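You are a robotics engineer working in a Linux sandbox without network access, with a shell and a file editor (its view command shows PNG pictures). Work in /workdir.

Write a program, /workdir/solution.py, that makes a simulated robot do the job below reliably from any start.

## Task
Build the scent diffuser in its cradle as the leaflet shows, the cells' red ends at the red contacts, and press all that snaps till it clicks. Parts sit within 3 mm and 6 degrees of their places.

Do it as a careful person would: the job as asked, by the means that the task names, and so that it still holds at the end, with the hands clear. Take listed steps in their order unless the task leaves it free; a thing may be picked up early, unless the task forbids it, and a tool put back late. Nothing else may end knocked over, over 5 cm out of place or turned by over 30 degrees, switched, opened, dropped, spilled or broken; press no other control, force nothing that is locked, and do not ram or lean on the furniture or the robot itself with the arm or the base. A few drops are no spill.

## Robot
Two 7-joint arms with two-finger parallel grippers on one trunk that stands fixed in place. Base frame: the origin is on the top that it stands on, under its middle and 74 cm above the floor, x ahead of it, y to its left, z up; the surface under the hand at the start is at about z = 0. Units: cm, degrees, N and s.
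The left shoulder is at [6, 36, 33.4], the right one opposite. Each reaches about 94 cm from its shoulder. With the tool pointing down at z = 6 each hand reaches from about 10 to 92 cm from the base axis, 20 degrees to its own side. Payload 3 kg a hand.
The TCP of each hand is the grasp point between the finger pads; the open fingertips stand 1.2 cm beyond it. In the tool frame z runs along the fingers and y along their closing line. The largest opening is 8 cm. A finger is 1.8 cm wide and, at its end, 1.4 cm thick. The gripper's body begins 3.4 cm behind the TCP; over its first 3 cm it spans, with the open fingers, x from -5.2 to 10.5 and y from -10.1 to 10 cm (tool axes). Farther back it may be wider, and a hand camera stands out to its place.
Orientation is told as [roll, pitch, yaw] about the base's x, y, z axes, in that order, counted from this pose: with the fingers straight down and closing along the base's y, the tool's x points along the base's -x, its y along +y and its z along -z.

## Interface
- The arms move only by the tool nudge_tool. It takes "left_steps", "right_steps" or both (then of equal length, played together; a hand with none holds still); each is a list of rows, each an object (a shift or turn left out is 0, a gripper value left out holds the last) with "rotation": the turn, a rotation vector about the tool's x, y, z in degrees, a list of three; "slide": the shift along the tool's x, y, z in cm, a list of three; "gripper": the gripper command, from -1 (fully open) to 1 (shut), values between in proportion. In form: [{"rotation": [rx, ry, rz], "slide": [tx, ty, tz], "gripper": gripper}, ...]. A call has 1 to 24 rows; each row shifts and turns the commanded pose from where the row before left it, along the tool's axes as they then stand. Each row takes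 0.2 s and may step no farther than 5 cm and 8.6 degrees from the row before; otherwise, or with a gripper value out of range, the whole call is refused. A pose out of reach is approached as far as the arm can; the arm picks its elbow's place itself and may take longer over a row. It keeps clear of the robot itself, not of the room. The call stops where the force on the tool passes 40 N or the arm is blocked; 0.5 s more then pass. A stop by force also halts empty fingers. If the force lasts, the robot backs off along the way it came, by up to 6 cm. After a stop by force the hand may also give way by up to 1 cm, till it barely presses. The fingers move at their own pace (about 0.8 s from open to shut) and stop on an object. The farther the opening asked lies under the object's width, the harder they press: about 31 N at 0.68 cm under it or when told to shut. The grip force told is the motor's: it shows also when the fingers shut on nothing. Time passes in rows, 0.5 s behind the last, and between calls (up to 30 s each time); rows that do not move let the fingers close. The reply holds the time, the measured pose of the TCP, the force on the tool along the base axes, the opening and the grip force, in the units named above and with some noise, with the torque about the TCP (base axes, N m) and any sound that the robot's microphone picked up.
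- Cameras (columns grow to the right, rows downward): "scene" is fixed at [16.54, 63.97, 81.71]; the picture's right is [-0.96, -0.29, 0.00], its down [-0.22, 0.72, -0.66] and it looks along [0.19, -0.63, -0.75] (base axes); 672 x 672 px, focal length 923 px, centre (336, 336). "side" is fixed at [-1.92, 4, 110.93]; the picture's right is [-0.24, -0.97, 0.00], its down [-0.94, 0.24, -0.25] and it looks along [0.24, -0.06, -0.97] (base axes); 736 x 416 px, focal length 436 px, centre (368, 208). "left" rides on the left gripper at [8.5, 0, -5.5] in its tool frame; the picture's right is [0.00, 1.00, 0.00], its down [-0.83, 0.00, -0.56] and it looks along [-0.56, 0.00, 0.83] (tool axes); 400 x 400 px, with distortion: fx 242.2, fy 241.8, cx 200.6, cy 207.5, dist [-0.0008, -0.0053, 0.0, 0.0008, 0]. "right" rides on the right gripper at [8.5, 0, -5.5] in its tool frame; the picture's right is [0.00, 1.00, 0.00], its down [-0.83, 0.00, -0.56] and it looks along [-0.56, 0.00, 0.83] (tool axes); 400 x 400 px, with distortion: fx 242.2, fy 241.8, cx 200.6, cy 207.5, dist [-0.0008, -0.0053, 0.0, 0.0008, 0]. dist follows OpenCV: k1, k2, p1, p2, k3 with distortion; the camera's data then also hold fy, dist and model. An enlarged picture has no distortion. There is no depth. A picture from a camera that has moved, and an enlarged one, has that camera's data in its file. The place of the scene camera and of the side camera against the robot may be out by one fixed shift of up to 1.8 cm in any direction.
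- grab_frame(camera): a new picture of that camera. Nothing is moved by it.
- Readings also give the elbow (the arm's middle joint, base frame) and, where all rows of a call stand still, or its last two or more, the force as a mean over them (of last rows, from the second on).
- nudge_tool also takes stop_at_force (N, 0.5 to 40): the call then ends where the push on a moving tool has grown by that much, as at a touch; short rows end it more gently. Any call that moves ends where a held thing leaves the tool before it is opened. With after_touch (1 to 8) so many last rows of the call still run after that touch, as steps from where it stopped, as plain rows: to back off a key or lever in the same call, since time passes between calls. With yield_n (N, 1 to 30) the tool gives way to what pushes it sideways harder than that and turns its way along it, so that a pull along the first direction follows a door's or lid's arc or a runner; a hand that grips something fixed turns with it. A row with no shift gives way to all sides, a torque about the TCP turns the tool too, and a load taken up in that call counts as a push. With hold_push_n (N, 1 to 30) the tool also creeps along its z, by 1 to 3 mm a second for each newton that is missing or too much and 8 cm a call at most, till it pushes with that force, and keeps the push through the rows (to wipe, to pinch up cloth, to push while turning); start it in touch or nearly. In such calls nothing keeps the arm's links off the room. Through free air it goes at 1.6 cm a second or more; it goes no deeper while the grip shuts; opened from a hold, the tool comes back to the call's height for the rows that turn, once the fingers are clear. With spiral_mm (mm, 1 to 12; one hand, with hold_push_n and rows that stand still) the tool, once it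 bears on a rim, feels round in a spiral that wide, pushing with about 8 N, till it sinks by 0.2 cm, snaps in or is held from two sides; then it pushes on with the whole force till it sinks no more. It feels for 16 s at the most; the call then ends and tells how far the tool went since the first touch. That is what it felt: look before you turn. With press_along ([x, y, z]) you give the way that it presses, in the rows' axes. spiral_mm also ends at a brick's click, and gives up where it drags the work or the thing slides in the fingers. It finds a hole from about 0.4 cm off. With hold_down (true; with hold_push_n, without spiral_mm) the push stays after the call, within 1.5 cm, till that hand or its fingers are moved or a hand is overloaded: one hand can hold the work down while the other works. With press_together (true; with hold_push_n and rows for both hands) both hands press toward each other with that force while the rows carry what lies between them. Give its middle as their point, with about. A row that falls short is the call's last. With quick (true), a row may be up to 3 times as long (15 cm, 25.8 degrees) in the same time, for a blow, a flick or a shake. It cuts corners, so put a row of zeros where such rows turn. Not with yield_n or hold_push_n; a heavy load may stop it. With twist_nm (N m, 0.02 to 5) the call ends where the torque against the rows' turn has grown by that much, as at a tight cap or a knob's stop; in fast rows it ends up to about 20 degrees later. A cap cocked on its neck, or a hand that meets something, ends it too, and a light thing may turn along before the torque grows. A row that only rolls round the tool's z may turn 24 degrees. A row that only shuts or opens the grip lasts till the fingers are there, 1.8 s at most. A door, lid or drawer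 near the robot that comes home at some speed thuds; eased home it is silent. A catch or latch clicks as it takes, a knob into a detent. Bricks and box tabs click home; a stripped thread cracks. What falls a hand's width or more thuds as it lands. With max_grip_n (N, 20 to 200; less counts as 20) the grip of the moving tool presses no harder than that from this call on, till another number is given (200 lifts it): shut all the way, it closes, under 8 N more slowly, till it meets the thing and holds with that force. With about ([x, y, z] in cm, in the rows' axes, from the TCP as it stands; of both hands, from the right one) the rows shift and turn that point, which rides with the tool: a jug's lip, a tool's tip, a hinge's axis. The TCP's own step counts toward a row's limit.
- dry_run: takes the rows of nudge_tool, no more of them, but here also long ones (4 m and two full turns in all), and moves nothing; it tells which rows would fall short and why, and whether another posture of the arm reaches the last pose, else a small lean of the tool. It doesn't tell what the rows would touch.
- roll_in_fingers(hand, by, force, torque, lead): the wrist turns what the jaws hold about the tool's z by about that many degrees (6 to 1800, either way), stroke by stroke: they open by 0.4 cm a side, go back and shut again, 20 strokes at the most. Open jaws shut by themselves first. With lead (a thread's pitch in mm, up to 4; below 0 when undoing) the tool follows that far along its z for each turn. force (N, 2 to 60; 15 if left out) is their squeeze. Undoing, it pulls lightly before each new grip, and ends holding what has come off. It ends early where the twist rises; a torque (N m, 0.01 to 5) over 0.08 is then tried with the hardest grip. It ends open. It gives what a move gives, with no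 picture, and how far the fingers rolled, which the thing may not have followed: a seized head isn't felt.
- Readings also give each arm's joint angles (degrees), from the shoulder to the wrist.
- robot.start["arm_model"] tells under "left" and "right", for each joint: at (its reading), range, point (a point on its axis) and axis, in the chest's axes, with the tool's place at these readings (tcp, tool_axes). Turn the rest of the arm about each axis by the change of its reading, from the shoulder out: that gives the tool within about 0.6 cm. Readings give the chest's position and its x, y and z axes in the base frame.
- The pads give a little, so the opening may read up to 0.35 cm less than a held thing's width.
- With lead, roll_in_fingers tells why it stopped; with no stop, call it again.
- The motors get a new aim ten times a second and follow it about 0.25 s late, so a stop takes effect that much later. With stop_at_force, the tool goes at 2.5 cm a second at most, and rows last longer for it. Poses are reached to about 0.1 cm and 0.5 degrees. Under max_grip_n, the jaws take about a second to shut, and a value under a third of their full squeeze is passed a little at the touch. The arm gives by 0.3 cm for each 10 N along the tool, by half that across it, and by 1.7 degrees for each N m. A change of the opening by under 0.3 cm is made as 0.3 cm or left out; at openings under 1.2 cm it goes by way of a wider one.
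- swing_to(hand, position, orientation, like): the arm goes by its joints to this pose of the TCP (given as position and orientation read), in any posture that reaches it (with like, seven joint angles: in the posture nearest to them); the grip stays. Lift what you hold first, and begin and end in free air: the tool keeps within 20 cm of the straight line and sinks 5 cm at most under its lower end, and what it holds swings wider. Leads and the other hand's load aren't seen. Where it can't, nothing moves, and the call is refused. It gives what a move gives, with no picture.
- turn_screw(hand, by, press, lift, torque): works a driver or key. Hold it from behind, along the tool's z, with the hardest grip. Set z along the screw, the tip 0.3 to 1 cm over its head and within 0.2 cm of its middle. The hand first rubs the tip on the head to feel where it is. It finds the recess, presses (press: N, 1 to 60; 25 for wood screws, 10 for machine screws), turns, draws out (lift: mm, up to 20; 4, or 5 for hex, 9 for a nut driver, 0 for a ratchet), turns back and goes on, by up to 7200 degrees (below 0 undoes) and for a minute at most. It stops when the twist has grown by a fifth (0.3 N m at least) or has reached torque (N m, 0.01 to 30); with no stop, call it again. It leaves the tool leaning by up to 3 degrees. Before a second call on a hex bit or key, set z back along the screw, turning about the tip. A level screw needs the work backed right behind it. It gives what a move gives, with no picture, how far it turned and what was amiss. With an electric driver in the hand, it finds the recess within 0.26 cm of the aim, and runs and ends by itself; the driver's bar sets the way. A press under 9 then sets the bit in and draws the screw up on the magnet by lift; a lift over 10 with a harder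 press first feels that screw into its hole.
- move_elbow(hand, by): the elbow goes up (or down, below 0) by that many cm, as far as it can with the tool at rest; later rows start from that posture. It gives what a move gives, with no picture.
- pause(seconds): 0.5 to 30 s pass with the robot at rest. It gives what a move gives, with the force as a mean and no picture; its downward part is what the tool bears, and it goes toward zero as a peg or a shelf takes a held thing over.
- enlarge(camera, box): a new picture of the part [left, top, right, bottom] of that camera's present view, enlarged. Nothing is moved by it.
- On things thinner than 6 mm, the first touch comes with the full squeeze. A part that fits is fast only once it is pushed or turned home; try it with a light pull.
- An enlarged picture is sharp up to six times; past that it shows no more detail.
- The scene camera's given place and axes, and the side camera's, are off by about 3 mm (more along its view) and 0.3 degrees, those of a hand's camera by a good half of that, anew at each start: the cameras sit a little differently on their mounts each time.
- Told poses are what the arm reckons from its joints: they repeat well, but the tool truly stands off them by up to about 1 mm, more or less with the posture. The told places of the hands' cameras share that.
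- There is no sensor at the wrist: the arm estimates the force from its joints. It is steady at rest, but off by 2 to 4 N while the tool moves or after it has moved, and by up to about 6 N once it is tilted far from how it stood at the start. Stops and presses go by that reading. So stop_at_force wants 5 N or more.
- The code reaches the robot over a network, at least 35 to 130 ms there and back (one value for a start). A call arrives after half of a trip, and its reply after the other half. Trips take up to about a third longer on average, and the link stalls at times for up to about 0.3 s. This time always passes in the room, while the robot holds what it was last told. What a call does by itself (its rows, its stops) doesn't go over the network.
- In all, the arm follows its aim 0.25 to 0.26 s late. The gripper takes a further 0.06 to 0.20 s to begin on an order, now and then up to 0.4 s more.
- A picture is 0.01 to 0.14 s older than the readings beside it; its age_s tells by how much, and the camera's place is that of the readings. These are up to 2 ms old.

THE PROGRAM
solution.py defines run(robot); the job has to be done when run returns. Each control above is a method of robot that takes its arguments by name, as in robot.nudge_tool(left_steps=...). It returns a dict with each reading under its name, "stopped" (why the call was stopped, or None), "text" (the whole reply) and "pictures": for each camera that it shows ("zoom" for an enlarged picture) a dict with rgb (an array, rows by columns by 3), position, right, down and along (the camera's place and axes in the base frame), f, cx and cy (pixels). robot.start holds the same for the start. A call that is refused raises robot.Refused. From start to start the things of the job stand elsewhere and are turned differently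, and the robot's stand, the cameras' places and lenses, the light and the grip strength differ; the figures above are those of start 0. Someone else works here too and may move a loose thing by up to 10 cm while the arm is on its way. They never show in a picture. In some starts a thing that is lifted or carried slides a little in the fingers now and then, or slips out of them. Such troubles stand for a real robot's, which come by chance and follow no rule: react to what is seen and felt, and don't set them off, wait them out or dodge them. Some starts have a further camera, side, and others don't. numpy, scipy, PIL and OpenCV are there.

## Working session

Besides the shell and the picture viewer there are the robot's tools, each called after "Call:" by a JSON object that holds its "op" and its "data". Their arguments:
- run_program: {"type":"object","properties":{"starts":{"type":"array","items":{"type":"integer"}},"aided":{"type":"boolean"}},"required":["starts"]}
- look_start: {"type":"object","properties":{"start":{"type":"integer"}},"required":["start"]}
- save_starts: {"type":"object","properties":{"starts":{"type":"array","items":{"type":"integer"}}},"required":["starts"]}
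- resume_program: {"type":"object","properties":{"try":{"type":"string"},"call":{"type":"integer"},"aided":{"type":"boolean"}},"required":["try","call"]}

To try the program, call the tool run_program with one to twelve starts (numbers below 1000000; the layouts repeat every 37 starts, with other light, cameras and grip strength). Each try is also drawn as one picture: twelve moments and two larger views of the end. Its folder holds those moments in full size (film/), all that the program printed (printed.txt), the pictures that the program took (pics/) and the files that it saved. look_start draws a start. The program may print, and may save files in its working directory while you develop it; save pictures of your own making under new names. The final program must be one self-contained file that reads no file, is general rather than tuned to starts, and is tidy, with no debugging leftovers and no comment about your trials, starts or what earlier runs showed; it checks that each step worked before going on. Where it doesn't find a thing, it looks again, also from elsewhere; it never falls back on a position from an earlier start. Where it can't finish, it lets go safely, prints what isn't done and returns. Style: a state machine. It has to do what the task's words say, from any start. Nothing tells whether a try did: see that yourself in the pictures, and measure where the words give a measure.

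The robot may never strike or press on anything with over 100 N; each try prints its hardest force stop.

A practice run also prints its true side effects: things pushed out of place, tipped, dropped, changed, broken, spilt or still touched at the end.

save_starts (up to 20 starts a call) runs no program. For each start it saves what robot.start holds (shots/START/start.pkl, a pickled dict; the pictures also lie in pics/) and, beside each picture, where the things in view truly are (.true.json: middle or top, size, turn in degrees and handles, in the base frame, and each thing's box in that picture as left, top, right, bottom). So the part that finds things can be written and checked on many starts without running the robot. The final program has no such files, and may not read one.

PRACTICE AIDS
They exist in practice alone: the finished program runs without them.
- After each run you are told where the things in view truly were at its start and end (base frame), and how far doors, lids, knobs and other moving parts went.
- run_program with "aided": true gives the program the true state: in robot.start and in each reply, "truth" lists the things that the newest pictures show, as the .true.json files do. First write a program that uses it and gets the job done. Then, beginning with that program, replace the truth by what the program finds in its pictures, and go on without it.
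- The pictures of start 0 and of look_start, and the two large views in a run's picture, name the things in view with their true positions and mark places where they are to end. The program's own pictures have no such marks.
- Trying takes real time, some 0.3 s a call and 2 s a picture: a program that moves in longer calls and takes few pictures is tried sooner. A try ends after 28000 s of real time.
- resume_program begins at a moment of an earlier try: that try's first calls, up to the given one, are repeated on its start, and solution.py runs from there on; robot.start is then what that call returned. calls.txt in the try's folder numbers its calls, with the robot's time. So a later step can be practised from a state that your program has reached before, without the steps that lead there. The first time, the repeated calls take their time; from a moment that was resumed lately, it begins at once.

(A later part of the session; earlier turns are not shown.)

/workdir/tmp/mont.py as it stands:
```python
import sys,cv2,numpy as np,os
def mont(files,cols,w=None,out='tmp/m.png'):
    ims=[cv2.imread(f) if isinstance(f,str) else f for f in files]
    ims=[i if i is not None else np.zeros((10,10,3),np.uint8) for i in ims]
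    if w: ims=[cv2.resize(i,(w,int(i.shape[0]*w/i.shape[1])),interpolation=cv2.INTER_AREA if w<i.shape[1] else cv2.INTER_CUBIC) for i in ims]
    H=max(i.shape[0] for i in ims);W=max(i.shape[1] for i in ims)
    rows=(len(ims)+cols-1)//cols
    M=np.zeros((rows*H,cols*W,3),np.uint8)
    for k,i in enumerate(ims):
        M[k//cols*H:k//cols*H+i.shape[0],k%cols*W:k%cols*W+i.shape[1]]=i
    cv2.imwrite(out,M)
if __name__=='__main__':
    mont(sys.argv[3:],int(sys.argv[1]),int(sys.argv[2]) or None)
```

View /workdir/runs/004_start0/leaf.png

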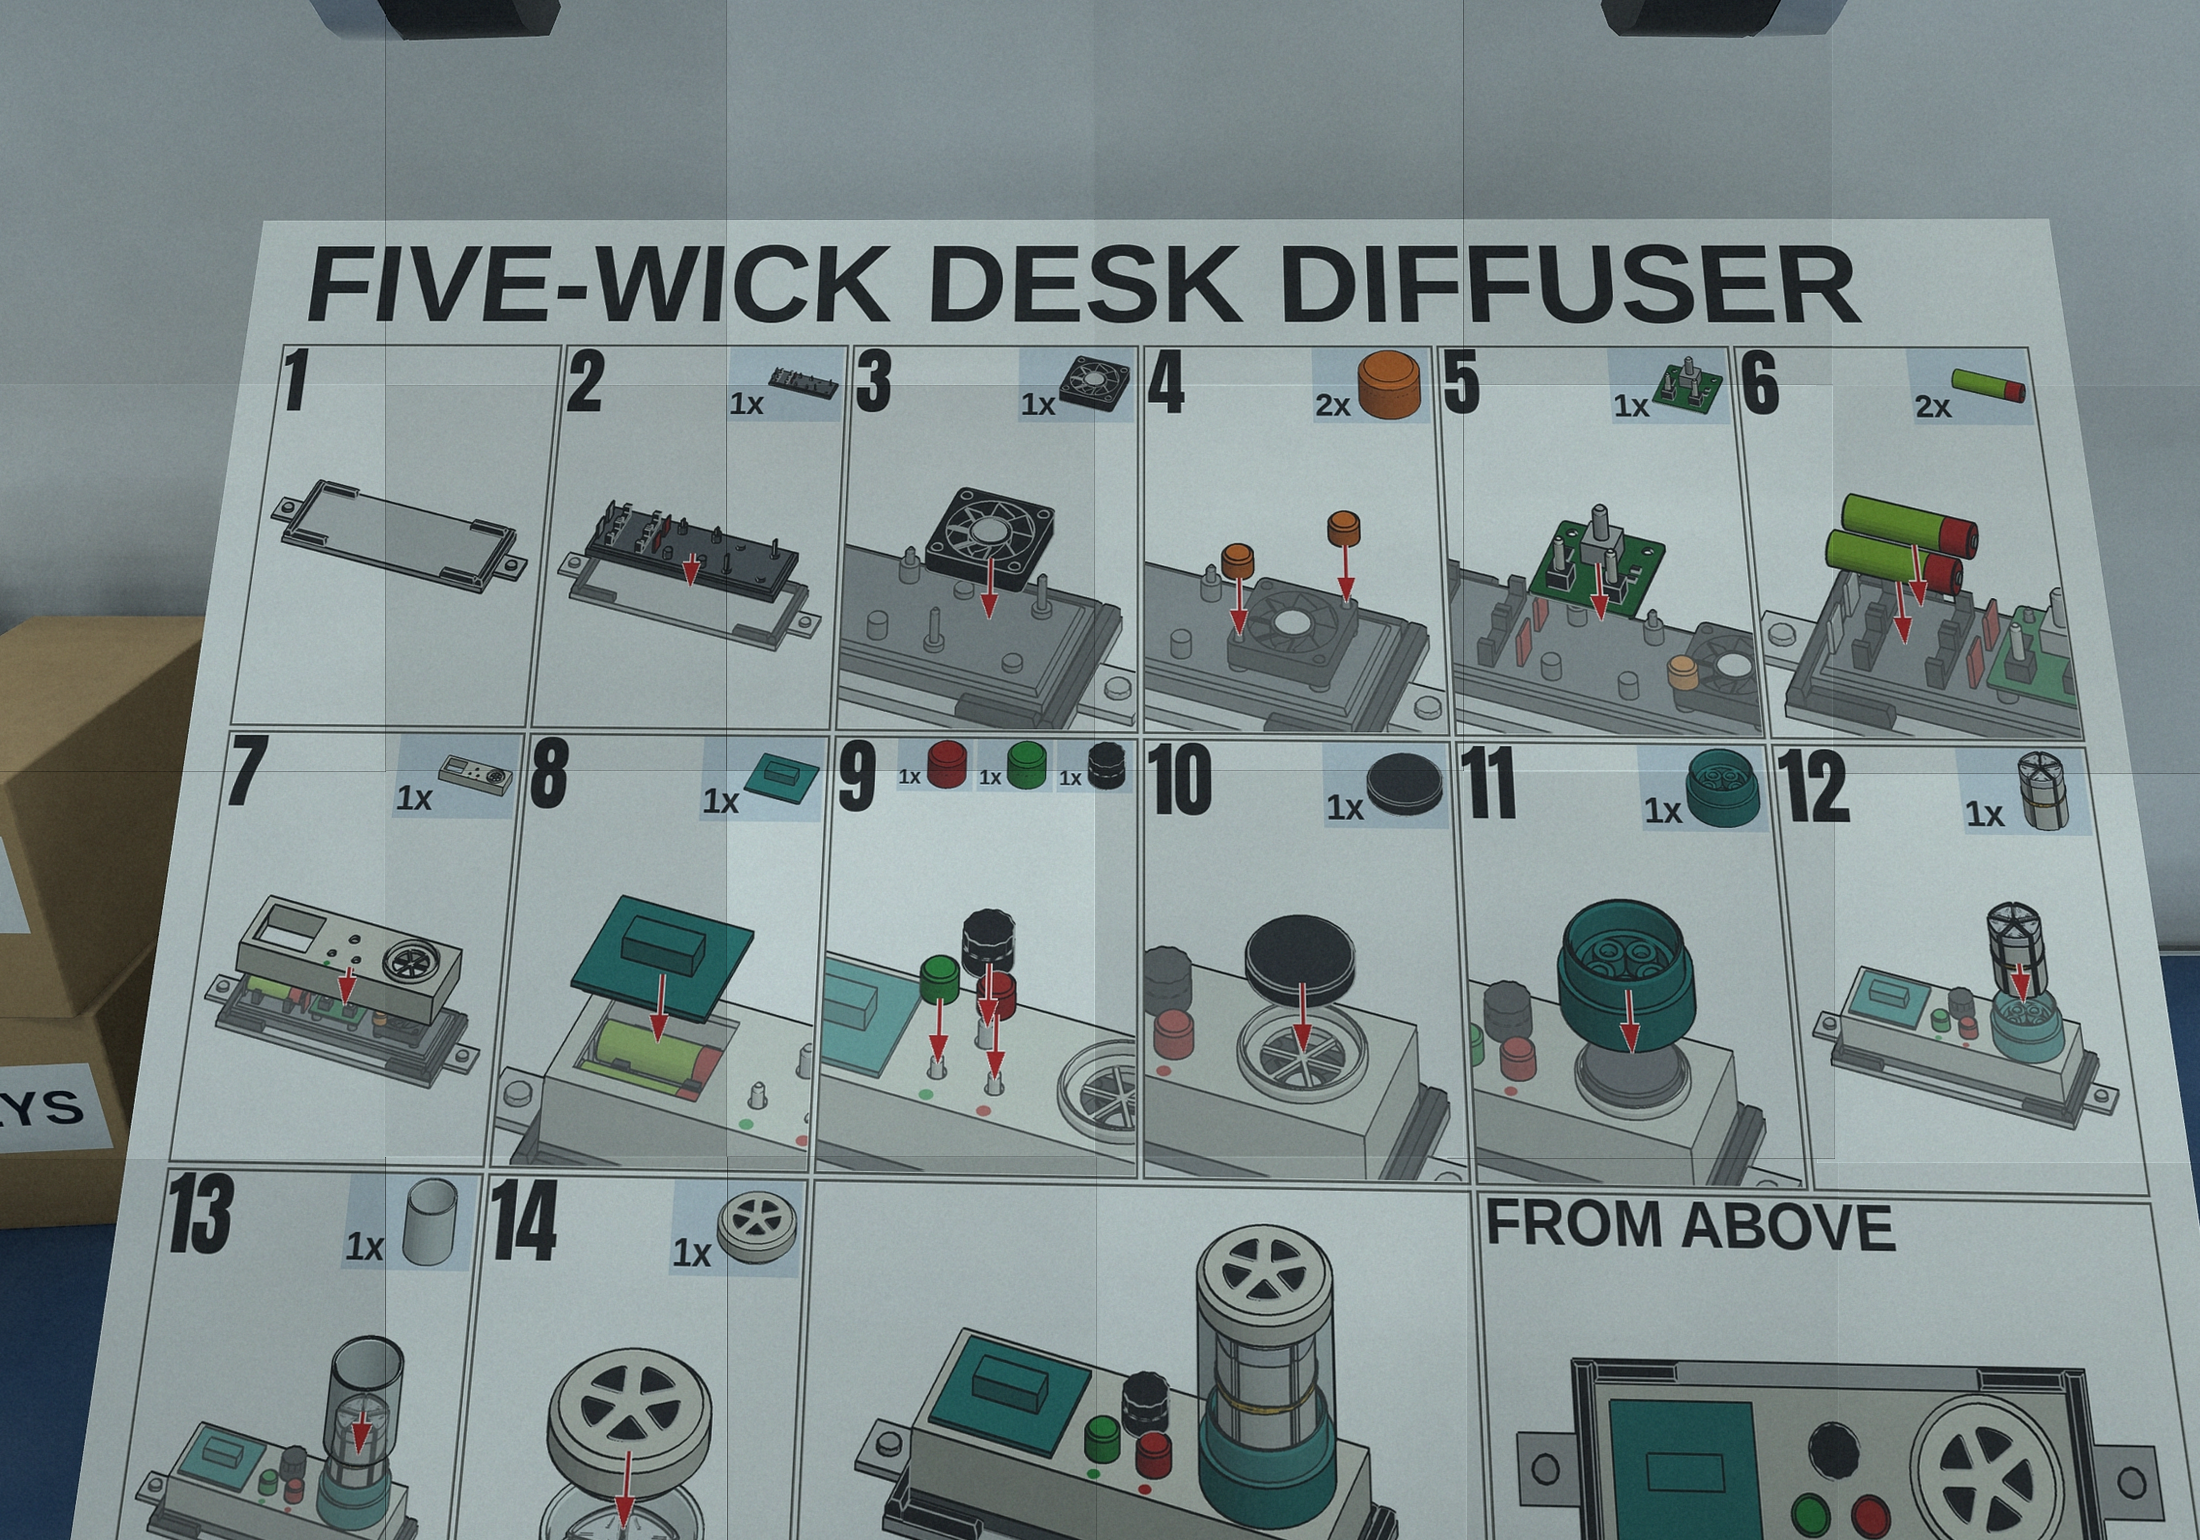

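```bash
cd /workdir; cat > tmp/stat.py <<'E'
import json,glob,pickle,numpy as np,cv2
allt={}
for s in range(37):
    th={}
    for f in glob.glob(f'shots/{s}/pics/*.true.json'):
        for t in json.load(open(f))['things']:
            th[(t['name'],tuple(t['centre']))]=t
    allt[s]=list(th.values())
    st=pickle.load(open(f'shots/{s}/start.pkl','rb'))
    P=np.array([t['centre'] for t in th.values()])
    ch=[t for t in th.values() if 'chassis' in t['name']][0]
    print(s,'x',P[:,0].min(),P[:,0].max(),'y',P[:,1].min(),P[:,1].max(),'z0',ch['foot_top_z'][0],st['left_position'],st['left_orientation'],st['right_position'],st['right_orientation'],list(st['pictures']), st['pictures']['left']['f'],st['pictures']['left']['rgb'].shape, st['pictures']['right']['f'])
pickle.dump(allt,open('tmp/allt.pkl','wb'))
import collections
c=collections.defaultdict(set)
for s in allt:
    for t in allt[s]: c[t['name']].add((tuple(t['size']),t['tilt'],tuple(t['foot_top_z'])))
for k,v in c.items(): print(k,v)
E
python3 tmp/stat.py; python3 -c "
import cv2
im=cv2.imread('runs/004_start0/leaf.png')
a=cv2.resize(im[730:1200,1450:2150],None,fx=2.6,fy=2.6,interpolation=cv2.INTER_CUBIC)
cv2.imwrite('tmp/m.png',a)"
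```

```text
0 x 10.3 59.2 y -39.5 27.6 z0 0.0 [54.05, 18.51, 26.85] [0.0, 0.0, 0.0] [48.54, -35.9, 28.8] [0.0, 0.0, 0.0] ['scene', 'right', 'left', 'side'] 242.2 (400, 400, 3) 242.2
1 x 12.0 59.9 y -83.6 -13.4 z0 0.0 [55.61, -6.68, 28.22] [-0.1, -0.1, -0.1] [19.3, -75.83, 28.16] [0.0, 0.0, 0.1] ['scene', 'right', 'left', 'side'] 242.2 (400, 400, 3) 242.2
2 x 3.6 46.8 y -34.4 34.3 z0 0.0 [54.82, 38.8, 28.32] [0.0, 0.0, 0.0] [54.56, -10.38, 29.41] [0.0, 0.0, 0.0] ['scene', 'right', 'left', 'side'] 242.2 (400, 400, 3) 242.2
3 x 16.1 57.8 y -83.7 -11.2 z0 0.0 [54.94, -10.79, 30.71] [-0.1, 0.0, 0.1] [38.5, -56.67, 33.07] [0.2, 0.0, 0.1] ['scene', 'right', 'left', 'side'] 242.2 (400, 400, 3) 242.2
4 x 12.4 57.1 y -41.0 25.8 z0 0.0 [49.3, 16.34, 33.03] [0.0, -0.1, 0.0] [43.72, -32.77, 30.28] [0.0, 0.0, -0.1] ['scene', 'right', 'left', 'side'] 242.2 (400, 400, 3) 242.2
5 x 12.4 57.3 y -69.8 4.3 z0 0.0 [65.75, 0.01, 25.07] [0.0, 0.0, 0.1] [35.3, -51.22, 28.91] [0.0, 0.0, 0.0] ['scene', 'right', 'left', 'side'] 242.2 (400, 400, 3) 242.2
6 x 15.6 50.9 y -61.7 14.0 z0 0.0 [55.6, -8.98, 30.88] [0.0, 0.0, 0.0] [39.04, -48.25, 24.73] [0.1, 0.1, 0.1] ['scene', 'right', 'left', 'side'] 242.2 (400, 400, 3) 242.2
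7 x 14.6 47.7 y -49.0 36.4 z0 0.0 [63.02, 26.7, 33.88] [0.0, 0.0, 0.0] [58.65, -30.58, 30.33] [0.1, 0.0, 0.0] ['scene', 'right', 'left', 'side'] 242.2 (400, 400, 3) 242.2
8 x 11.6 56.3 y -20.4 55.7 z0 0.0 [47.77, 47.23, 28.12] [0.0, 0.0, 0.0] [53.7, 1.3, 34.05] [0.0, 0.0, 0.1] ['scene', 'right', 'left', 'side'] 242.2 (400, 400, 3) 242.2
9 x 12.3 58.8 y -51.1 21.0 z0 0.0 [62.64, 5.03, 27.96] [0.0, 0.0, 0.0] [44.13, -43.39, 32.37] [0.0, 0.0, 0.0] ['scene', 'right', 'left', 'side'] 242.2 (400, 400, 3) 242.2
10 x 19.0 53.9 y -74.4 16.3 z0 0.0 [48.46, -2.02, 23.85] [0.0, 0.0, 0.0] [36.32, -47.64, 28.98] [0.0, 0.0, 0.1] ['scene', 'right', 'left', 'side'] 242.2 (400, 400, 3) 242.2
11 x 12.8 51.9 y -31.7 27.8 z0 0.0 [53.7, 28.21, 27.72] [0.0, 0.0, 0.1] [61.7, -19.3, 29.65] [0.0, 0.1, 0.0] ['scene', 'right', 'left', 'side'] 242.2 (400, 400, 3) 242.2
12 x 14.5 61.5 y -20.1 53.9 z0 0.0 [45.49, 49.44, 33.85] [0.0, 0.0, 0.0] [65.84, -6.51, 28.12] [0.0, 0.0, 0.1] ['scene', 'right', 'left', 'side'] 242.2 (400, 400, 3) 242.2
13 x 13.3 60.9 y -33.3 45.4 z0 0.0 [60.43, 22.82, 32.71] [0.0, 0.0, 0.0] [55.11, -24.91, 29.9] [0.0, 0.0, 0.0] ['scene', 'right', 'left', 'side'] 242.2 (400, 400, 3) 242.2
14 x 18.6 58.0 y -38.6 29.3 z0 0.0 [55.23, 9.14, 27.33] [0.0, -0.1, -0.1] [50.93, -45.94, 26.3] [0.0, 0.0, 0.1] ['scene', 'right', 'left', 'side'] 242.2 (400, 400, 3) 242.2
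15 x 19.6 55.8 y -42.4 34.1 z0 0.0 [65.84, 15.75, 33.63] [0.1, 0.0, 0.0] [52.27, -41.98, 25.01] [0.0, 0.0, 0.0] ['scene', 'right', 'left', 'side'] 242.2 (400, 400, 3) 242.2
16 x 9.1 50.1 y -35.2 33.6 z0 0.0 [66.56, 21.48, 34.11] [0.0, 0.0, 0.0] [55.14, -29.33, 24.01] [0.1, -0.1, -0.1] ['scene', 'right', 'left', 'side'] 242.2 (400, 400, 3) 242.2
17 x 14.8 56.4 y -38.8 27.5 z0 0.0 [54.82, 11.37, 24.59] [0.0, 0.0, 0.0] [46.17, -32.3, 26.6] [0.0, -0.1, 0.0] ['scene', 'right', 'left', 'side'] 242.2 (400, 400, 3) 242.2
18 x 8.9 52.8 y -25.9 46.2 z0 0.0 [52.54, 30.0, 31.5] [0.0, 0.0, -0.1] [56.02, -17.01, 24.31] [0.0, 0.0, 0.0] ['scene', 'right', 'left', 'side'] 242.2 (400, 400, 3) 242.2
19 x 23.1 54.3 y -42.6 29.2 z0 0.0 [54.69, 12.06, 25.08] [0.0, -0.1, 0.0] [56.75, -37.58, 27.66] [0.0, 0.0, 0.0] ['scene', 'right', 'left', 'side'] 242.2 (400, 400, 3) 242.2
20 x 17.1 53.0 y -76.2 -5.6 z0 0.0 [58.77, -5.01, 29.85] [0.0, 0.0, 0.0] [36.68, -43.57, 32.57] [0.0, -0.1, 0.0] ['scene', 'right', 'left', 'side'] 242.2 (400, 400, 3) 242.2
21 x 19.3 52.2 y -19.1 49.0 z0 0.0 [52.38, 39.89, 27.52] [0.0, 0.0, 0.1] [66.61, -10.07, 28.08] [-0.1, 0.1, 0.0] ['scene', 'right', 'left', 'side'] 242.2 (400, 400, 3) 242.2
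22 x 9.4 51.1 y -33.5 35.7 z0 0.0 [64.71, 16.96, 30.92] [0.0, 0.0, 0.0] [47.54, -28.62, 26.57] [0.0, 0.0, 0.1] ['scene', 'right', 'left', 'side'] 242.2 (400, 400, 3) 242.2
23 x 15.7 55.5 y -43.9 34.3 z0 0.0 [54.15, 14.26, 30.41] [0.0, 0.0, 0.0] [55.46, -37.0, 26.88] [0.0, 0.0, 0.1] ['scene', 'right', 'left', 'side'] 242.2 (400, 400, 3) 242.2
24 x 11.3 56.8 y -39.8 46.0 z0 0.0 [61.29, 21.12, 25.43] [0.0, 0.0, 0.0] [56.41, -28.07, 33.98] [0.0, 0.0, 0.0] ['scene', 'right', 'left', 'side'] 242.2 (400, 400, 3) 242.2
25 x 16.6 44.9 y -35.4 45.4 z0 0.0 [61.14, 26.96, 28.69] [0.0, -0.1, 0.0] [47.15, -27.87, 31.21] [0.0, 0.0, -0.1] ['scene', 'right', 'left', 'side'] 242.2 (400, 400, 3) 242.2
26 x 16.8 55.8 y -75.9 -4.8 z0 0.0 [52.85, -9.46, 29.41] [0.0, 0.0, 0.1] [42.39, -45.09, 26.16] [0.0, 0.0, 0.1] ['scene', 'right', 'left', 'side'] 242.2 (400, 400, 3) 242.2
27 x 13.4 56.1 y -33.7 40.5 z0 0.0 [43.48, 35.31, 33.09] [0.0, 0.0, 0.1] [69.43, -36.01, 24.06] [0.0, 0.0, 0.0] ['scene', 'right', 'left', 'side'] 242.2 (400, 400, 3) 242.2
28 x 13.2 60.2 y -26.6 49.1 z0 0.0 [52.32, 27.36, 34.18] [0.0, 0.0, 0.0] [54.48, -14.37, 29.68] [0.0, 0.0, 0.0] ['scene', 'right', 'left', 'side'] 242.2 (400, 400, 3) 242.2
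29 x 15.1 55.4 y -20.9 57.7 z0 0.0 [49.09, 48.51, 25.81] [0.0, 0.0, 0.1] [51.79, 2.92, 24.03] [-0.1, 0.0, -0.1] ['scene', 'right', 'left', 'side'] 242.2 (400, 400, 3) 242.2
30 x 8.2 52.5 y -30.6 34.1 z0 0.0 [59.09, 25.31, 32.1] [0.0, 0.0, 0.0] [48.55, -21.21, 29.67] [0.1, 0.0, 0.0] ['scene', 'right', 'left', 'side'] 242.2 (400, 400, 3) 242.2
31 x 11.0 58.4 y -28.3 47.9 z0 0.0 [56.12, 36.95, 23.73] [0.0, 0.0, 0.0] [66.03, -13.3, 25.27] [0.0, 0.0, 0.0] ['scene', 'right', 'left', 'side'] 242.2 (400, 400, 3) 242.2
32 x 13.6 63.6 y -25.0 46.6 z0 0.0 [56.02, 33.08, 30.01] [0.0, 0.0, 0.0] [54.57, -12.53, 27.58] [0.0, 0.0, 0.0] ['scene', 'right', 'left', 'side'] 242.2 (400, 400, 3) 242.2
33 x 11.8 57.4 y -38.7 31.7 z0 0.0 [64.78, 23.74, 27.38] [0.0, 0.0, 0.0] [57.67, -34.2, 28.37] [0.0, 0.0, 0.0] ['scene', 'right', 'left', 'side'] 242.2 (400, 400, 3) 242.2
34 x 15.9 57.6 y -31.6 48.9 z0 0.0 [46.51, 31.14, 31.38] [0.0, 0.0, 0.0] [66.84, -14.38, 33.53] [0.1, 0.1, 0.0] ['scene', 'right', 'left', 'side'] 242.2 (400, 400, 3) 242.2
35 x 21.1 53.5 y -30.1 39.8 z0 0.0 [50.38, 44.92, 24.18] [0.0, 0.0, 0.0] [63.93, -11.81, 25.24] [0.0, 0.0, -0.1] ['scene', 'right', 'left', 'side'] 242.2 (400, 400, 3) 242.2
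36 x 15.0 58.6 y -63.8 11.6 z0 0.0 [55.61, -6.46, 33.39] [0.0, 0.0, 0.0] [42.36, -48.81, 25.38] [0.0, 0.1, 0.0] ['scene', 'right', 'left', 'side'] 242.2 (400, 400, 3) 242.2
diffuser chassis {((17.6, 5.8, 3.1), 0, (0.0, 3.1))}
small fan {((4.0, 4.0, 1.0), 0, (0.0, 1.0))}
circuit board {((4.4, 4.6, 2.8), 0, (0.0, 2.8))}
filter pad {((4.0, 4.0, 0.9), 0, (0.0, 0.9))}
scented tube bundle {((4.0, 4.1, 6.8), 180, (0.0, 6.8))}
fan retainer {((1.2, 1.2, 0.9), 0, (0.0, 0.9))}
battery cell {((5.0, 1.4, 1.4), 45, (-0.3, 1.7)), ((5.0, 1.4, 1.4), 68, (0.1, 1.9)), ((5.0, 1.4, 1.4), 0, (0.3, 1.7)), ((5.0, 1.4, 1.4), 0, (0.0, 1.4)), ((5.0, 1.4, 1.4), 69, (-0.2, 1.9)), ((5.0, 1.4, 1.4), 0, (0.7, 2.1))}
diffuser cover {((17.6, 5.8, 3.4), 0, (0.0, 3.4))}
battery hatch {((5.3, 4.7, 1.6), 0, (0.0, 1.6))}
speed knob {((1.9, 1.9, 1.5), 0, (0.0, 1.5))}
green key cap {((1.4, 1.4, 1.1), 0, (0.0, 1.1))}
red key cap {((1.4, 1.4, 1.1), 0, (0.0, 1.1))}
turret cup {((5.5, 5.5, 3.3), 0, (0.0, 3.3))}
clear sleeve {((5.6, 5.6, 6.8), 90, (0.0, 5.6))}
```

View /workdir/tmp/m.png

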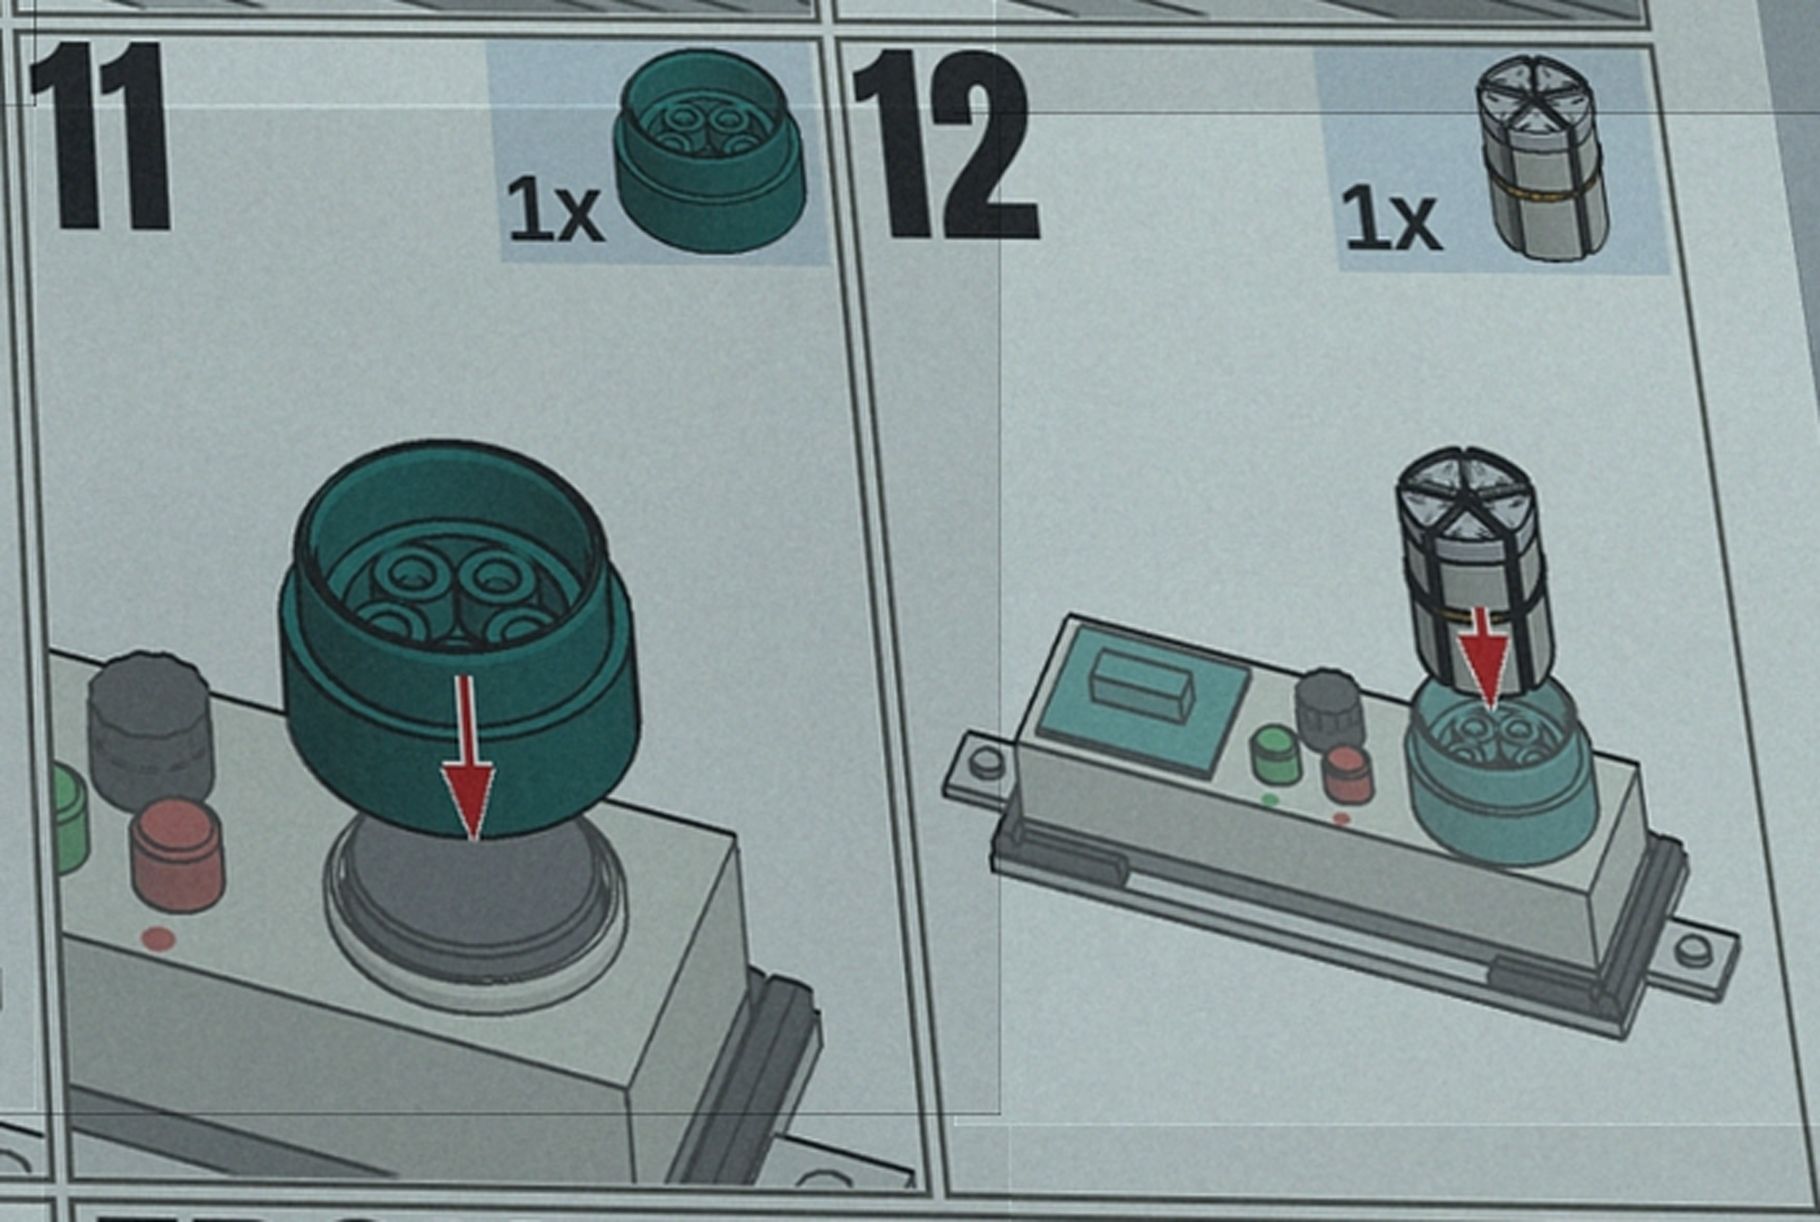

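```bash
cd /workdir; cat > tmp/stat2.py <<'E'
import json,glob,pickle,numpy as np,cv2,sys
sys.path.insert(0,'tmp')
from mont import mont
allt=pickle.load(open('tmp/allt.pkl','rb'))
ims=[]
for s in allt:
    for t in allt[s]:
        if 'cell' in t['name'] and t['foot_top_z']!=[0.0,1.4]:
            print(s,t)
            st=pickle.load(open(f'shots/{s}/start.pkl','rb'))
            for n,c in st['pictures'].items():
                d=np.array(t['centre'])-c['position']
                z=d@c['along']; u=c['cx']+c['f']*(d@c['right'])/z; v=c['cy']+c['f']*(d@c['down'])/z
                h=c['f']*7/z
                if 0<u<c['rgb'].shape[1] and 0<v<c['rgb'].shape[0] and n!='side':
                    k=150/h
                    im=cv2.warpAffine(c['rgb'][:,:,::-1],np.array([[k,0,150-k*u],[0,k,150-k*v]]),(300,300),flags=cv2.INTER_CUBIC)
                    cv2.putText(im,f'{s} {n}',(5,20),0,0.6,(0,255,255),1)
                    ims.append(im)
mont(ims,5)
# nearest neighbours
for s in allt:
    T=allt[s]; out=[]
    for i,a in enumerate(T):
        for b in T[:i]:
            d=np.hypot(*(np.array(a['centre'])-b['centre'])[:2])
            out.append((round(d,1),a['name'],b['name']))
    print(s,sorted(out)[:2])
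E
python3 tmp/stat2.py
```

```text
16 {'name': 'battery cell', 'centre': [48.6, 17.9, 0.7], 'size': [5.0, 1.4, 1.4], 'yaw': -68.0, 'tilt': 45, 'foot_top_z': [-0.3, 1.7]}
20 {'name': 'battery cell', 'centre': [43.8, -21.4, 0.9], 'size': [5.0, 1.4, 1.4], 'yaw': 20.0, 'tilt': 69, 'foot_top_z': [-0.2, 1.9]}
20 {'name': 'battery cell', 'centre': [49.0, -22.1, 1.0], 'size': [5.0, 1.4, 1.4], 'yaw': -100.0, 'tilt': 68, 'foot_top_z': [0.1, 1.9], 'box': [26, 20, 77, 43]}
21 {'name': 'battery cell', 'centre': [51.6, 29.0, 1.4], 'size': [5.0, 1.4, 1.4], 'yaw': -90.0, 'tilt': 0, 'foot_top_z': [0.7, 2.1], 'box': [94, 111, 136, 123]}
23 {'name': 'battery cell', 'centre': [49.0, 19.2, 1.0], 'size': [5.0, 1.4, 1.4], 'yaw': -170.0, 'tilt': 0, 'foot_top_z': [0.3, 1.7], 'box': [233, 49, 248, 96]}
0 [(np.float64(6.2), 'green key cap', 'fan retainer'), (np.float64(7.6), 'red key cap', 'fan retainer')]
1 [(np.float64(7.4), 'turret cup', 'fan retainer'), (np.float64(7.7), 'speed knob', 'fan retainer')]
2 [(np.float64(4.8), 'green key cap', 'fan retainer'), (np.float64(7.0), 'green key cap', 'fan retainer')]
3 [(np.float64(6.9), 'fan retainer', 'filter pad'), (np.float64(6.9), 'red key cap', 'speed knob')]
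4 [(np.float64(8.8), 'clear sleeve', 'fan retainer'), (np.float64(8.8), 'diffuser cover', 'fan retainer')]
5 [(np.float64(5.2), 'red key cap', 'battery cell'), (np.float64(6.9), 'speed knob', 'circuit board')]
6 [(np.float64(5.5), 'battery cell', 'battery cell'), (np.float64(7.4), 'green key cap', 'circuit board')]
7 [(np.float64(4.6), 'fan retainer', 'fan retainer'), (np.float64(6.5), 'green key cap', 'battery hatch')]
8 [(np.float64(3.8), 'battery cell', 'fan retainer'), (np.float64(6.6), 'speed knob', 'battery cell')]
9 [(np.float64(5.9), 'fan retainer', 'filter pad'), (np.float64(6.7), 'battery cell', 'filter pad')]
10 [(np.float64(6.3), 'speed knob', 'scented tube bundle'), (np.float64(8.0), 'battery cell', 'battery cell')]
11 [(np.float64(4.7), 'speed knob', 'fan retainer'), (np.float64(5.1), 'green key cap', 'battery cell')]
12 [(np.float64(4.8), 'red key cap', 'battery cell'), (np.float64(5.4), 'green key cap', 'speed knob')]
13 [(np.float64(5.7), 'fan retainer', 'small fan'), (np.float64(5.7), 'red key cap', 'fan retainer')]
14 [(np.float64(5.0), 'battery cell', 'fan retainer'), (np.float64(6.0), 'fan retainer', 'circuit board')]
15 [(np.float64(6.0), 'clear sleeve', 'battery cell'), (np.float64(6.8), 'red key cap', 'speed knob')]
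16 [(np.float64(5.0), 'red key cap', 'filter pad'), (np.float64(5.3), 'battery cell', 'fan retainer')]
17 [(np.float64(3.8), 'red key cap', 'speed knob'), (np.float64(7.3), 'fan retainer', 'circuit board')]
18 [(np.float64(8.3), 'green key cap', 'small fan'), (np.float64(9.2), 'battery hatch', 'fan retainer')]
19 [(np.float64(6.9), 'speed knob', 'battery hatch'), (np.float64(7.1), 'red key cap', 'battery cell')]
20 [(np.float64(3.8), 'green key cap', 'fan retainer'), (np.float64(4.4), 'speed knob', 'fan retainer')]
21 [(np.float64(6.1), 'red key cap', 'green key cap'), (np.float64(6.5), 'fan retainer', 'small fan')]
22 [(np.float64(6.3), 'fan retainer', 'circuit board'), (np.float64(6.3), 'green key cap', 'small fan')]
23 [(np.float64(4.1), 'red key cap', 'speed knob'), (np.float64(5.3), 'fan retainer', 'small fan')]
24 [(np.float64(5.9), 'speed knob', 'battery cell'), (np.float64(9.2), 'battery cell', 'battery cell')]
25 [(np.float64(6.5), 'battery cell', 'fan retainer'), (np.float64(7.6), 'battery cell', 'fan retainer')]
26 [(np.float64(5.8), 'green key cap', 'scented tube bundle'), (np.float64(6.2), 'clear sleeve', 'fan retainer')]
27 [(np.float64(6.2), 'green key cap', 'filter pad'), (np.float64(6.5), 'fan retainer', 'filter pad')]
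28 [(np.float64(4.6), 'green key cap', 'fan retainer'), (np.float64(4.9), 'red key cap', 'green key cap')]
29 [(np.float64(5.5), 'fan retainer', 'filter pad'), (np.float64(6.4), 'red key cap', 'battery cell')]
30 [(np.float64(6.6), 'battery cell', 'small fan'), (np.float64(6.8), 'fan retainer', 'circuit board')]
31 [(np.float64(4.3), 'speed knob', 'fan retainer'), (np.float64(5.2), 'fan retainer', 'filter pad')]
32 [(np.float64(5.1), 'battery hatch', 'battery cell'), (np.float64(6.1), 'battery hatch', 'fan retainer')]
33 [(np.float64(6.2), 'fan retainer', 'small fan'), (np.float64(6.5), 'battery hatch', 'battery cell')]
34 [(np.float64(4.0), 'red key cap', 'fan retainer'), (np.float64(4.9), 'green key cap', 'fan retainer')]
35 [(np.float64(4.2), 'red key cap', 'speed knob'), (np.float64(6.7), 'battery cell', 'fan retainer')]
36 [(np.float64(4.8), 'speed knob', 'fan retainer'), (np.float64(9.8), 'battery cell', 'fan retainer')]
```

View /workdir/tmp/m.png

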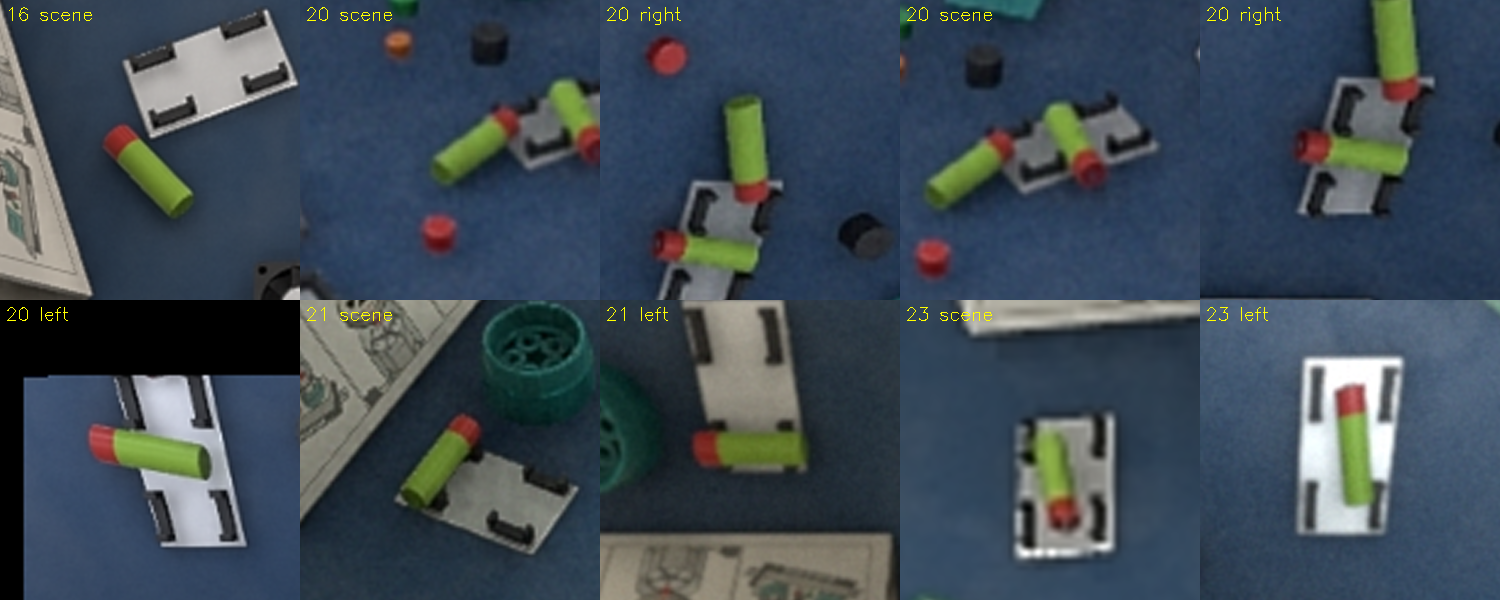

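```bash
mkdir -p /workdir/dev; cd /workdir; cat > dev/dl.py <<'E'
import numpy as np, cv2, pickle, time
from scipy.spatial.transform import Rotation as Rot
R0=np.diag([-1.,1,-1])
CAMP=np.array([8.5,0,-5.5]); CAMA=np.array([-0.5611,0,0.8278])
def rmat(o): return Rot.from_euler('xyz',o,degrees=True).as_matrix()@R0
def euler(R): return Rot.from_matrix(R@R0).as_euler('xyz',degrees=True)
def proj(c,P):
    d=np.asarray(P,float)-c['position']; z=d@c['along']
    return np.stack([c['cx']+c['f']*(d@c['right'])/z,c['cy']+c['f']*(d@c['down'])/z],-1)
class D:
    def __init__(s,robot):
        s.r=robot; s.last=dict(robot.start); s.shots={}
    def up(s,r):
        s.last.update({k:v for k,v in r.items() if k!='pictures'}); return r
    def pose(s,h): return np.array(s.last[h+'_position']),rmat(s.last[h+'_orientation'])
    def swing(s,h,p,o): return s.up(s.r.swing_to(hand=h,position=[float(x) for x in p],orientation=[float(x) for x in o]))
    def nudge(s,h,rows,**k): return s.up(s.r.nudge_tool(**{h+'_steps':rows},**k))
    def go(s,h,p,o=None,step=4,grip=None,**k):
        p0,Ra=s.pose(h); Rb=Ra if o is None else (rmat(o) if np.ndim(o)==1 else o)
        rv=Rot.from_matrix(Ra.T@Rb).as_rotvec(degrees=True); d=np.array(p)-p0
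        n=int(max(1,np.ceil(np.linalg.norm(d)/step),np.ceil(np.linalg.norm(rv)/8)))
        rows=[]
        for i in range(n):
            Ri=Ra@Rot.from_rotvec(rv*i/n,degrees=True).as_matrix()
            rows.append({'slide':(Ri.T@d/n).tolist(),'rotation':(rv/n).tolist()})
            if grip is not None: rows[-1]['gripper']=grip
        for i in range(0,n,24):
            r=s.nudge(h,rows[i:i+24],**k)
            if r['stopped']: break
        return r
    def grip(s,h,w,**k): return s.nudge(h,[{'gripper':float(np.clip(1-w/4,-1,1))}],**k)
    def view(s,h,P,dist,pitch,yaw):
        R=rmat([0,pitch,yaw]); p=np.array(P)-dist*R@CAMA-R@CAMP
        r=s.swing(h,p,[0,pitch,yaw]); s.up(s.r.pause(seconds=0.8)); return r
    def snap(s,h,P,rad,name,zoom=6):
        c=s.r.grab_frame(camera=h)['pictures'][h]
        P=np.atleast_2d(P).astype(float)
        u=proj(c,P); k=(c['f']*rad/((P-c['position'])@c['along']))[:,None]
        lo=np.maximum((u-k).min(0),0); hi=np.minimum((u+k).max(0),400)
        w=400/zoom; n=np.maximum(np.ceil((hi-lo)/(w-2)),1).astype(int)
        zs=[]
        for j in range(n[1]):
            for i in range(n[0]):
                m=(lo+hi)/2+(np.array([i,j])-(n-1)/2)*(w-2)
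                a=np.clip(np.round(m-w/2),0,400-round(w)).astype(int)
                zs.append(s.r.enlarge(camera=h,box=[int(a[0]),int(a[1]),int(a[0]+round(w)),int(a[1]+round(w))])['pictures']['zoom'])
        z=stitch(zs); z['tool']=s.pose(h); z['hand']=h; z['joints']=s.last[h+'_joint angles']; z['raw']=c
        s.shots[name]=z; cv2.imwrite(name+'.png',z['rgb'][:,:,::-1]); pickle.dump(z,open(name+'.pkl','wb'))
        return z
def stitch(zs):
    if len(zs)==1: return dict(zs[0])
    f=np.mean([z['f'] for z in zs])
    lo=np.min([[-z['cx']*f/z['f'],-z['cy']*f/z['f']] for z in zs],0); hi=np.max([[(z['rgb'].shape[1]-z['cx'])*f/z['f'],(z['rgb'].shape[0]-z['cy'])*f/z['f']] for z in zs],0)
    W,H=np.round(hi-lo).astype(int); out=np.zeros((H,W,3),np.uint8)
    for z in zs:
        k=f/z['f']; M=np.array([[k,0,-lo[0]-k*z['cx']+(k-1)/2],[0,k,-lo[1]-k*z['cy']+(k-1)/2]])
        w=cv2.warpAffine(z['rgb'],M,(W,H),flags=cv2.INTER_CUBIC,borderMode=cv2.BORDER_REPLICATE)
        m=cv2.warpAffine(np.ones(z['rgb'].shape[:2],np.uint8),M,(W,H),flags=cv2.INTER_NEAREST)
        out[m>0]=w[m>0]
    o=dict(zs[-1]); o.update(rgb=out,f=f,cx=-lo[0],cy=-lo[1]); return o
E
cat > solution.py <<'E'
import sys; sys.path.insert(0,'/workdir/dev')
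from dl import *
def run(robot):
    d=D(robot)
    T={}
    for t in robot.start['truth']: T.setdefault(t['name'].split()[-1] if 'key' not in t['name'] else t['name'].split()[0],t)
    T['lid']={'centre':[53.5,-45,0.8],'size':[7,7,2],'yaw':0}
    T['cradle']={'centre':[28,-6,0.5],'size':[26,9,2],'yaw':75}
    def shots(h,n):
        t=T[n]; c=np.array(t['centre']); a=np.radians(t['yaw']); L,W=t['size'][:2]
        P=[c+np.array([np.cos(a),np.sin(a),0])*k*(L-W)/2 for k in (-1,1)]
        rad=max(W,t['size'][2])*0.68
        base=np.degrees(np.arctan2(c[1]-(36 if h=='left' else -36),c[0]-6))
        dist=19+t['size'][2]/2+(4 if L>10 else 0)
        for i,(pitch,yaw) in enumerate([(34,base),(0,base+50),(0,base-50),(-25,base+(-75 if (h=='left')==(c[0]<40) else 75))]):
            try:
                d.view(h,c,dist+(6 if pitch<0 else 0),pitch,yaw)
                d.snap(h,P,rad,f'{n}_{i}')
            except robot.Refused as e: print(n,i,e)
    d.swing('left',[35,50,30],[0,0,0])
    for n in ['cover','lid','bundle','cup','sleeve','knob','cradle','retainer','red','fan']: shots('right',n)
    d.swing('right',[35,-50,30],[0,0,0])
    for n in ['hatch','cell','board','chassis']: shots('left',n)
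E
```

```text
(no output)
```

Call:
{"op": "run_program", "data": {"starts": [0], "aided": true}}

```text
start 0: the program ran to its end; ended at 297 s after 409 calls; force stops 0; side effects: none; picture: runs/005_start0/film.png
truly, at the start (base frame, cm): diffuser chassis middle [15.5, 13.9, 1.6], turned 118.0 degrees; small fan middle [48.7, 0.5, 0.5], turned 138.0 degrees; circuit board middle [31.3, 12.1, 1.4], turned -80.0 degrees; filter pad middle [10.3, -16.5, 0.5], turned -90.0 degrees; scented tube bundle middle [47.0, -35.9, 3.4], turned 119.0 degrees; fan retainer middle [42.5, -5.5, 0.5], turned -101.0 degrees; fan retainer middle [53.1, 12.9, 0.5], turned -128.0 degrees; battery cell middle [43.0, 8.9, 0.7], turned 102.0 degrees; battery cell middle [42.7, 16.8, 0.7], turned 81.0 degrees; diffuser cover middle [30.3, -39.5, 1.7], turned 75.0 degrees; battery hatch middle [53.3, 27.6, 0.8], turned -177.0 degrees; speed knob middle [47.1, -11.5, 0.8], turned -176.0 degrees; green key cap middle [51.7, 18.9, 0.6], turned -67.0 degrees; red key cap middle [36.6, -0.7, 0.6], turned 150.0 degrees; turret cup middle [59.2, -31.3, 1.7], turned 145.0 degrees; clear sleeve middle [43.7, -20.0, 2.8], turned -44.0 degrees
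truly, at the end (base frame, cm): diffuser chassis middle [15.5, 13.9, 1.6], turned 118.0 degrees; small fan middle [48.7, 0.5, 0.5], turned 138.0 degrees; circuit board middle [31.3, 12.1, 1.4], turned -80.0 degrees; filter pad middle [10.3, -16.5, 0.5], turned -90.0 degrees; scented tube bundle middle [47.0, -35.9, 3.4], turned 119.0 degrees; fan retainer middle [53.1, 12.9, 0.5], turned -128.0 degrees; battery cell middle [43.0, 8.9, 0.7], turned 102.0 degrees; battery cell middle [42.7, 16.8, 0.7], turned 81.0 degrees; diffuser cover middle [30.3, -39.5, 1.7], turned 75.0 degrees; battery hatch middle [53.3, 27.6, 0.8], turned -177.0 degrees; speed knob middle [47.1, -11.5, 0.8], turned -176.0 degrees; green key cap middle [51.7, 18.9, 0.6], turned -67.0 degrees; turret cup middle [59.2, -31.3, 1.7], turned 145.0 degrees; clear sleeve middle [43.7, -20.0, 2.8], turned -44.0 degrees; vent cap middle [54.6, -45.1, 1.0], turned -104.0 degrees; keeper band middle [40.4, 50.5, 0.8], turned 90.0 degrees
```

```bash
cd /workdir; cat runs/005_start0/printed.txt; R=runs/005_start0; python3 tmp/mont.py 4 480 $R/{bundle,cup,lid,sleeve}_{0,1,2,3}.png; cp tmp/m.png tmp/m1.png;  python3 tmp/mont.py 2 950 $R/chassis_{0,1,2,3}.png
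```

```text
(no output)
```

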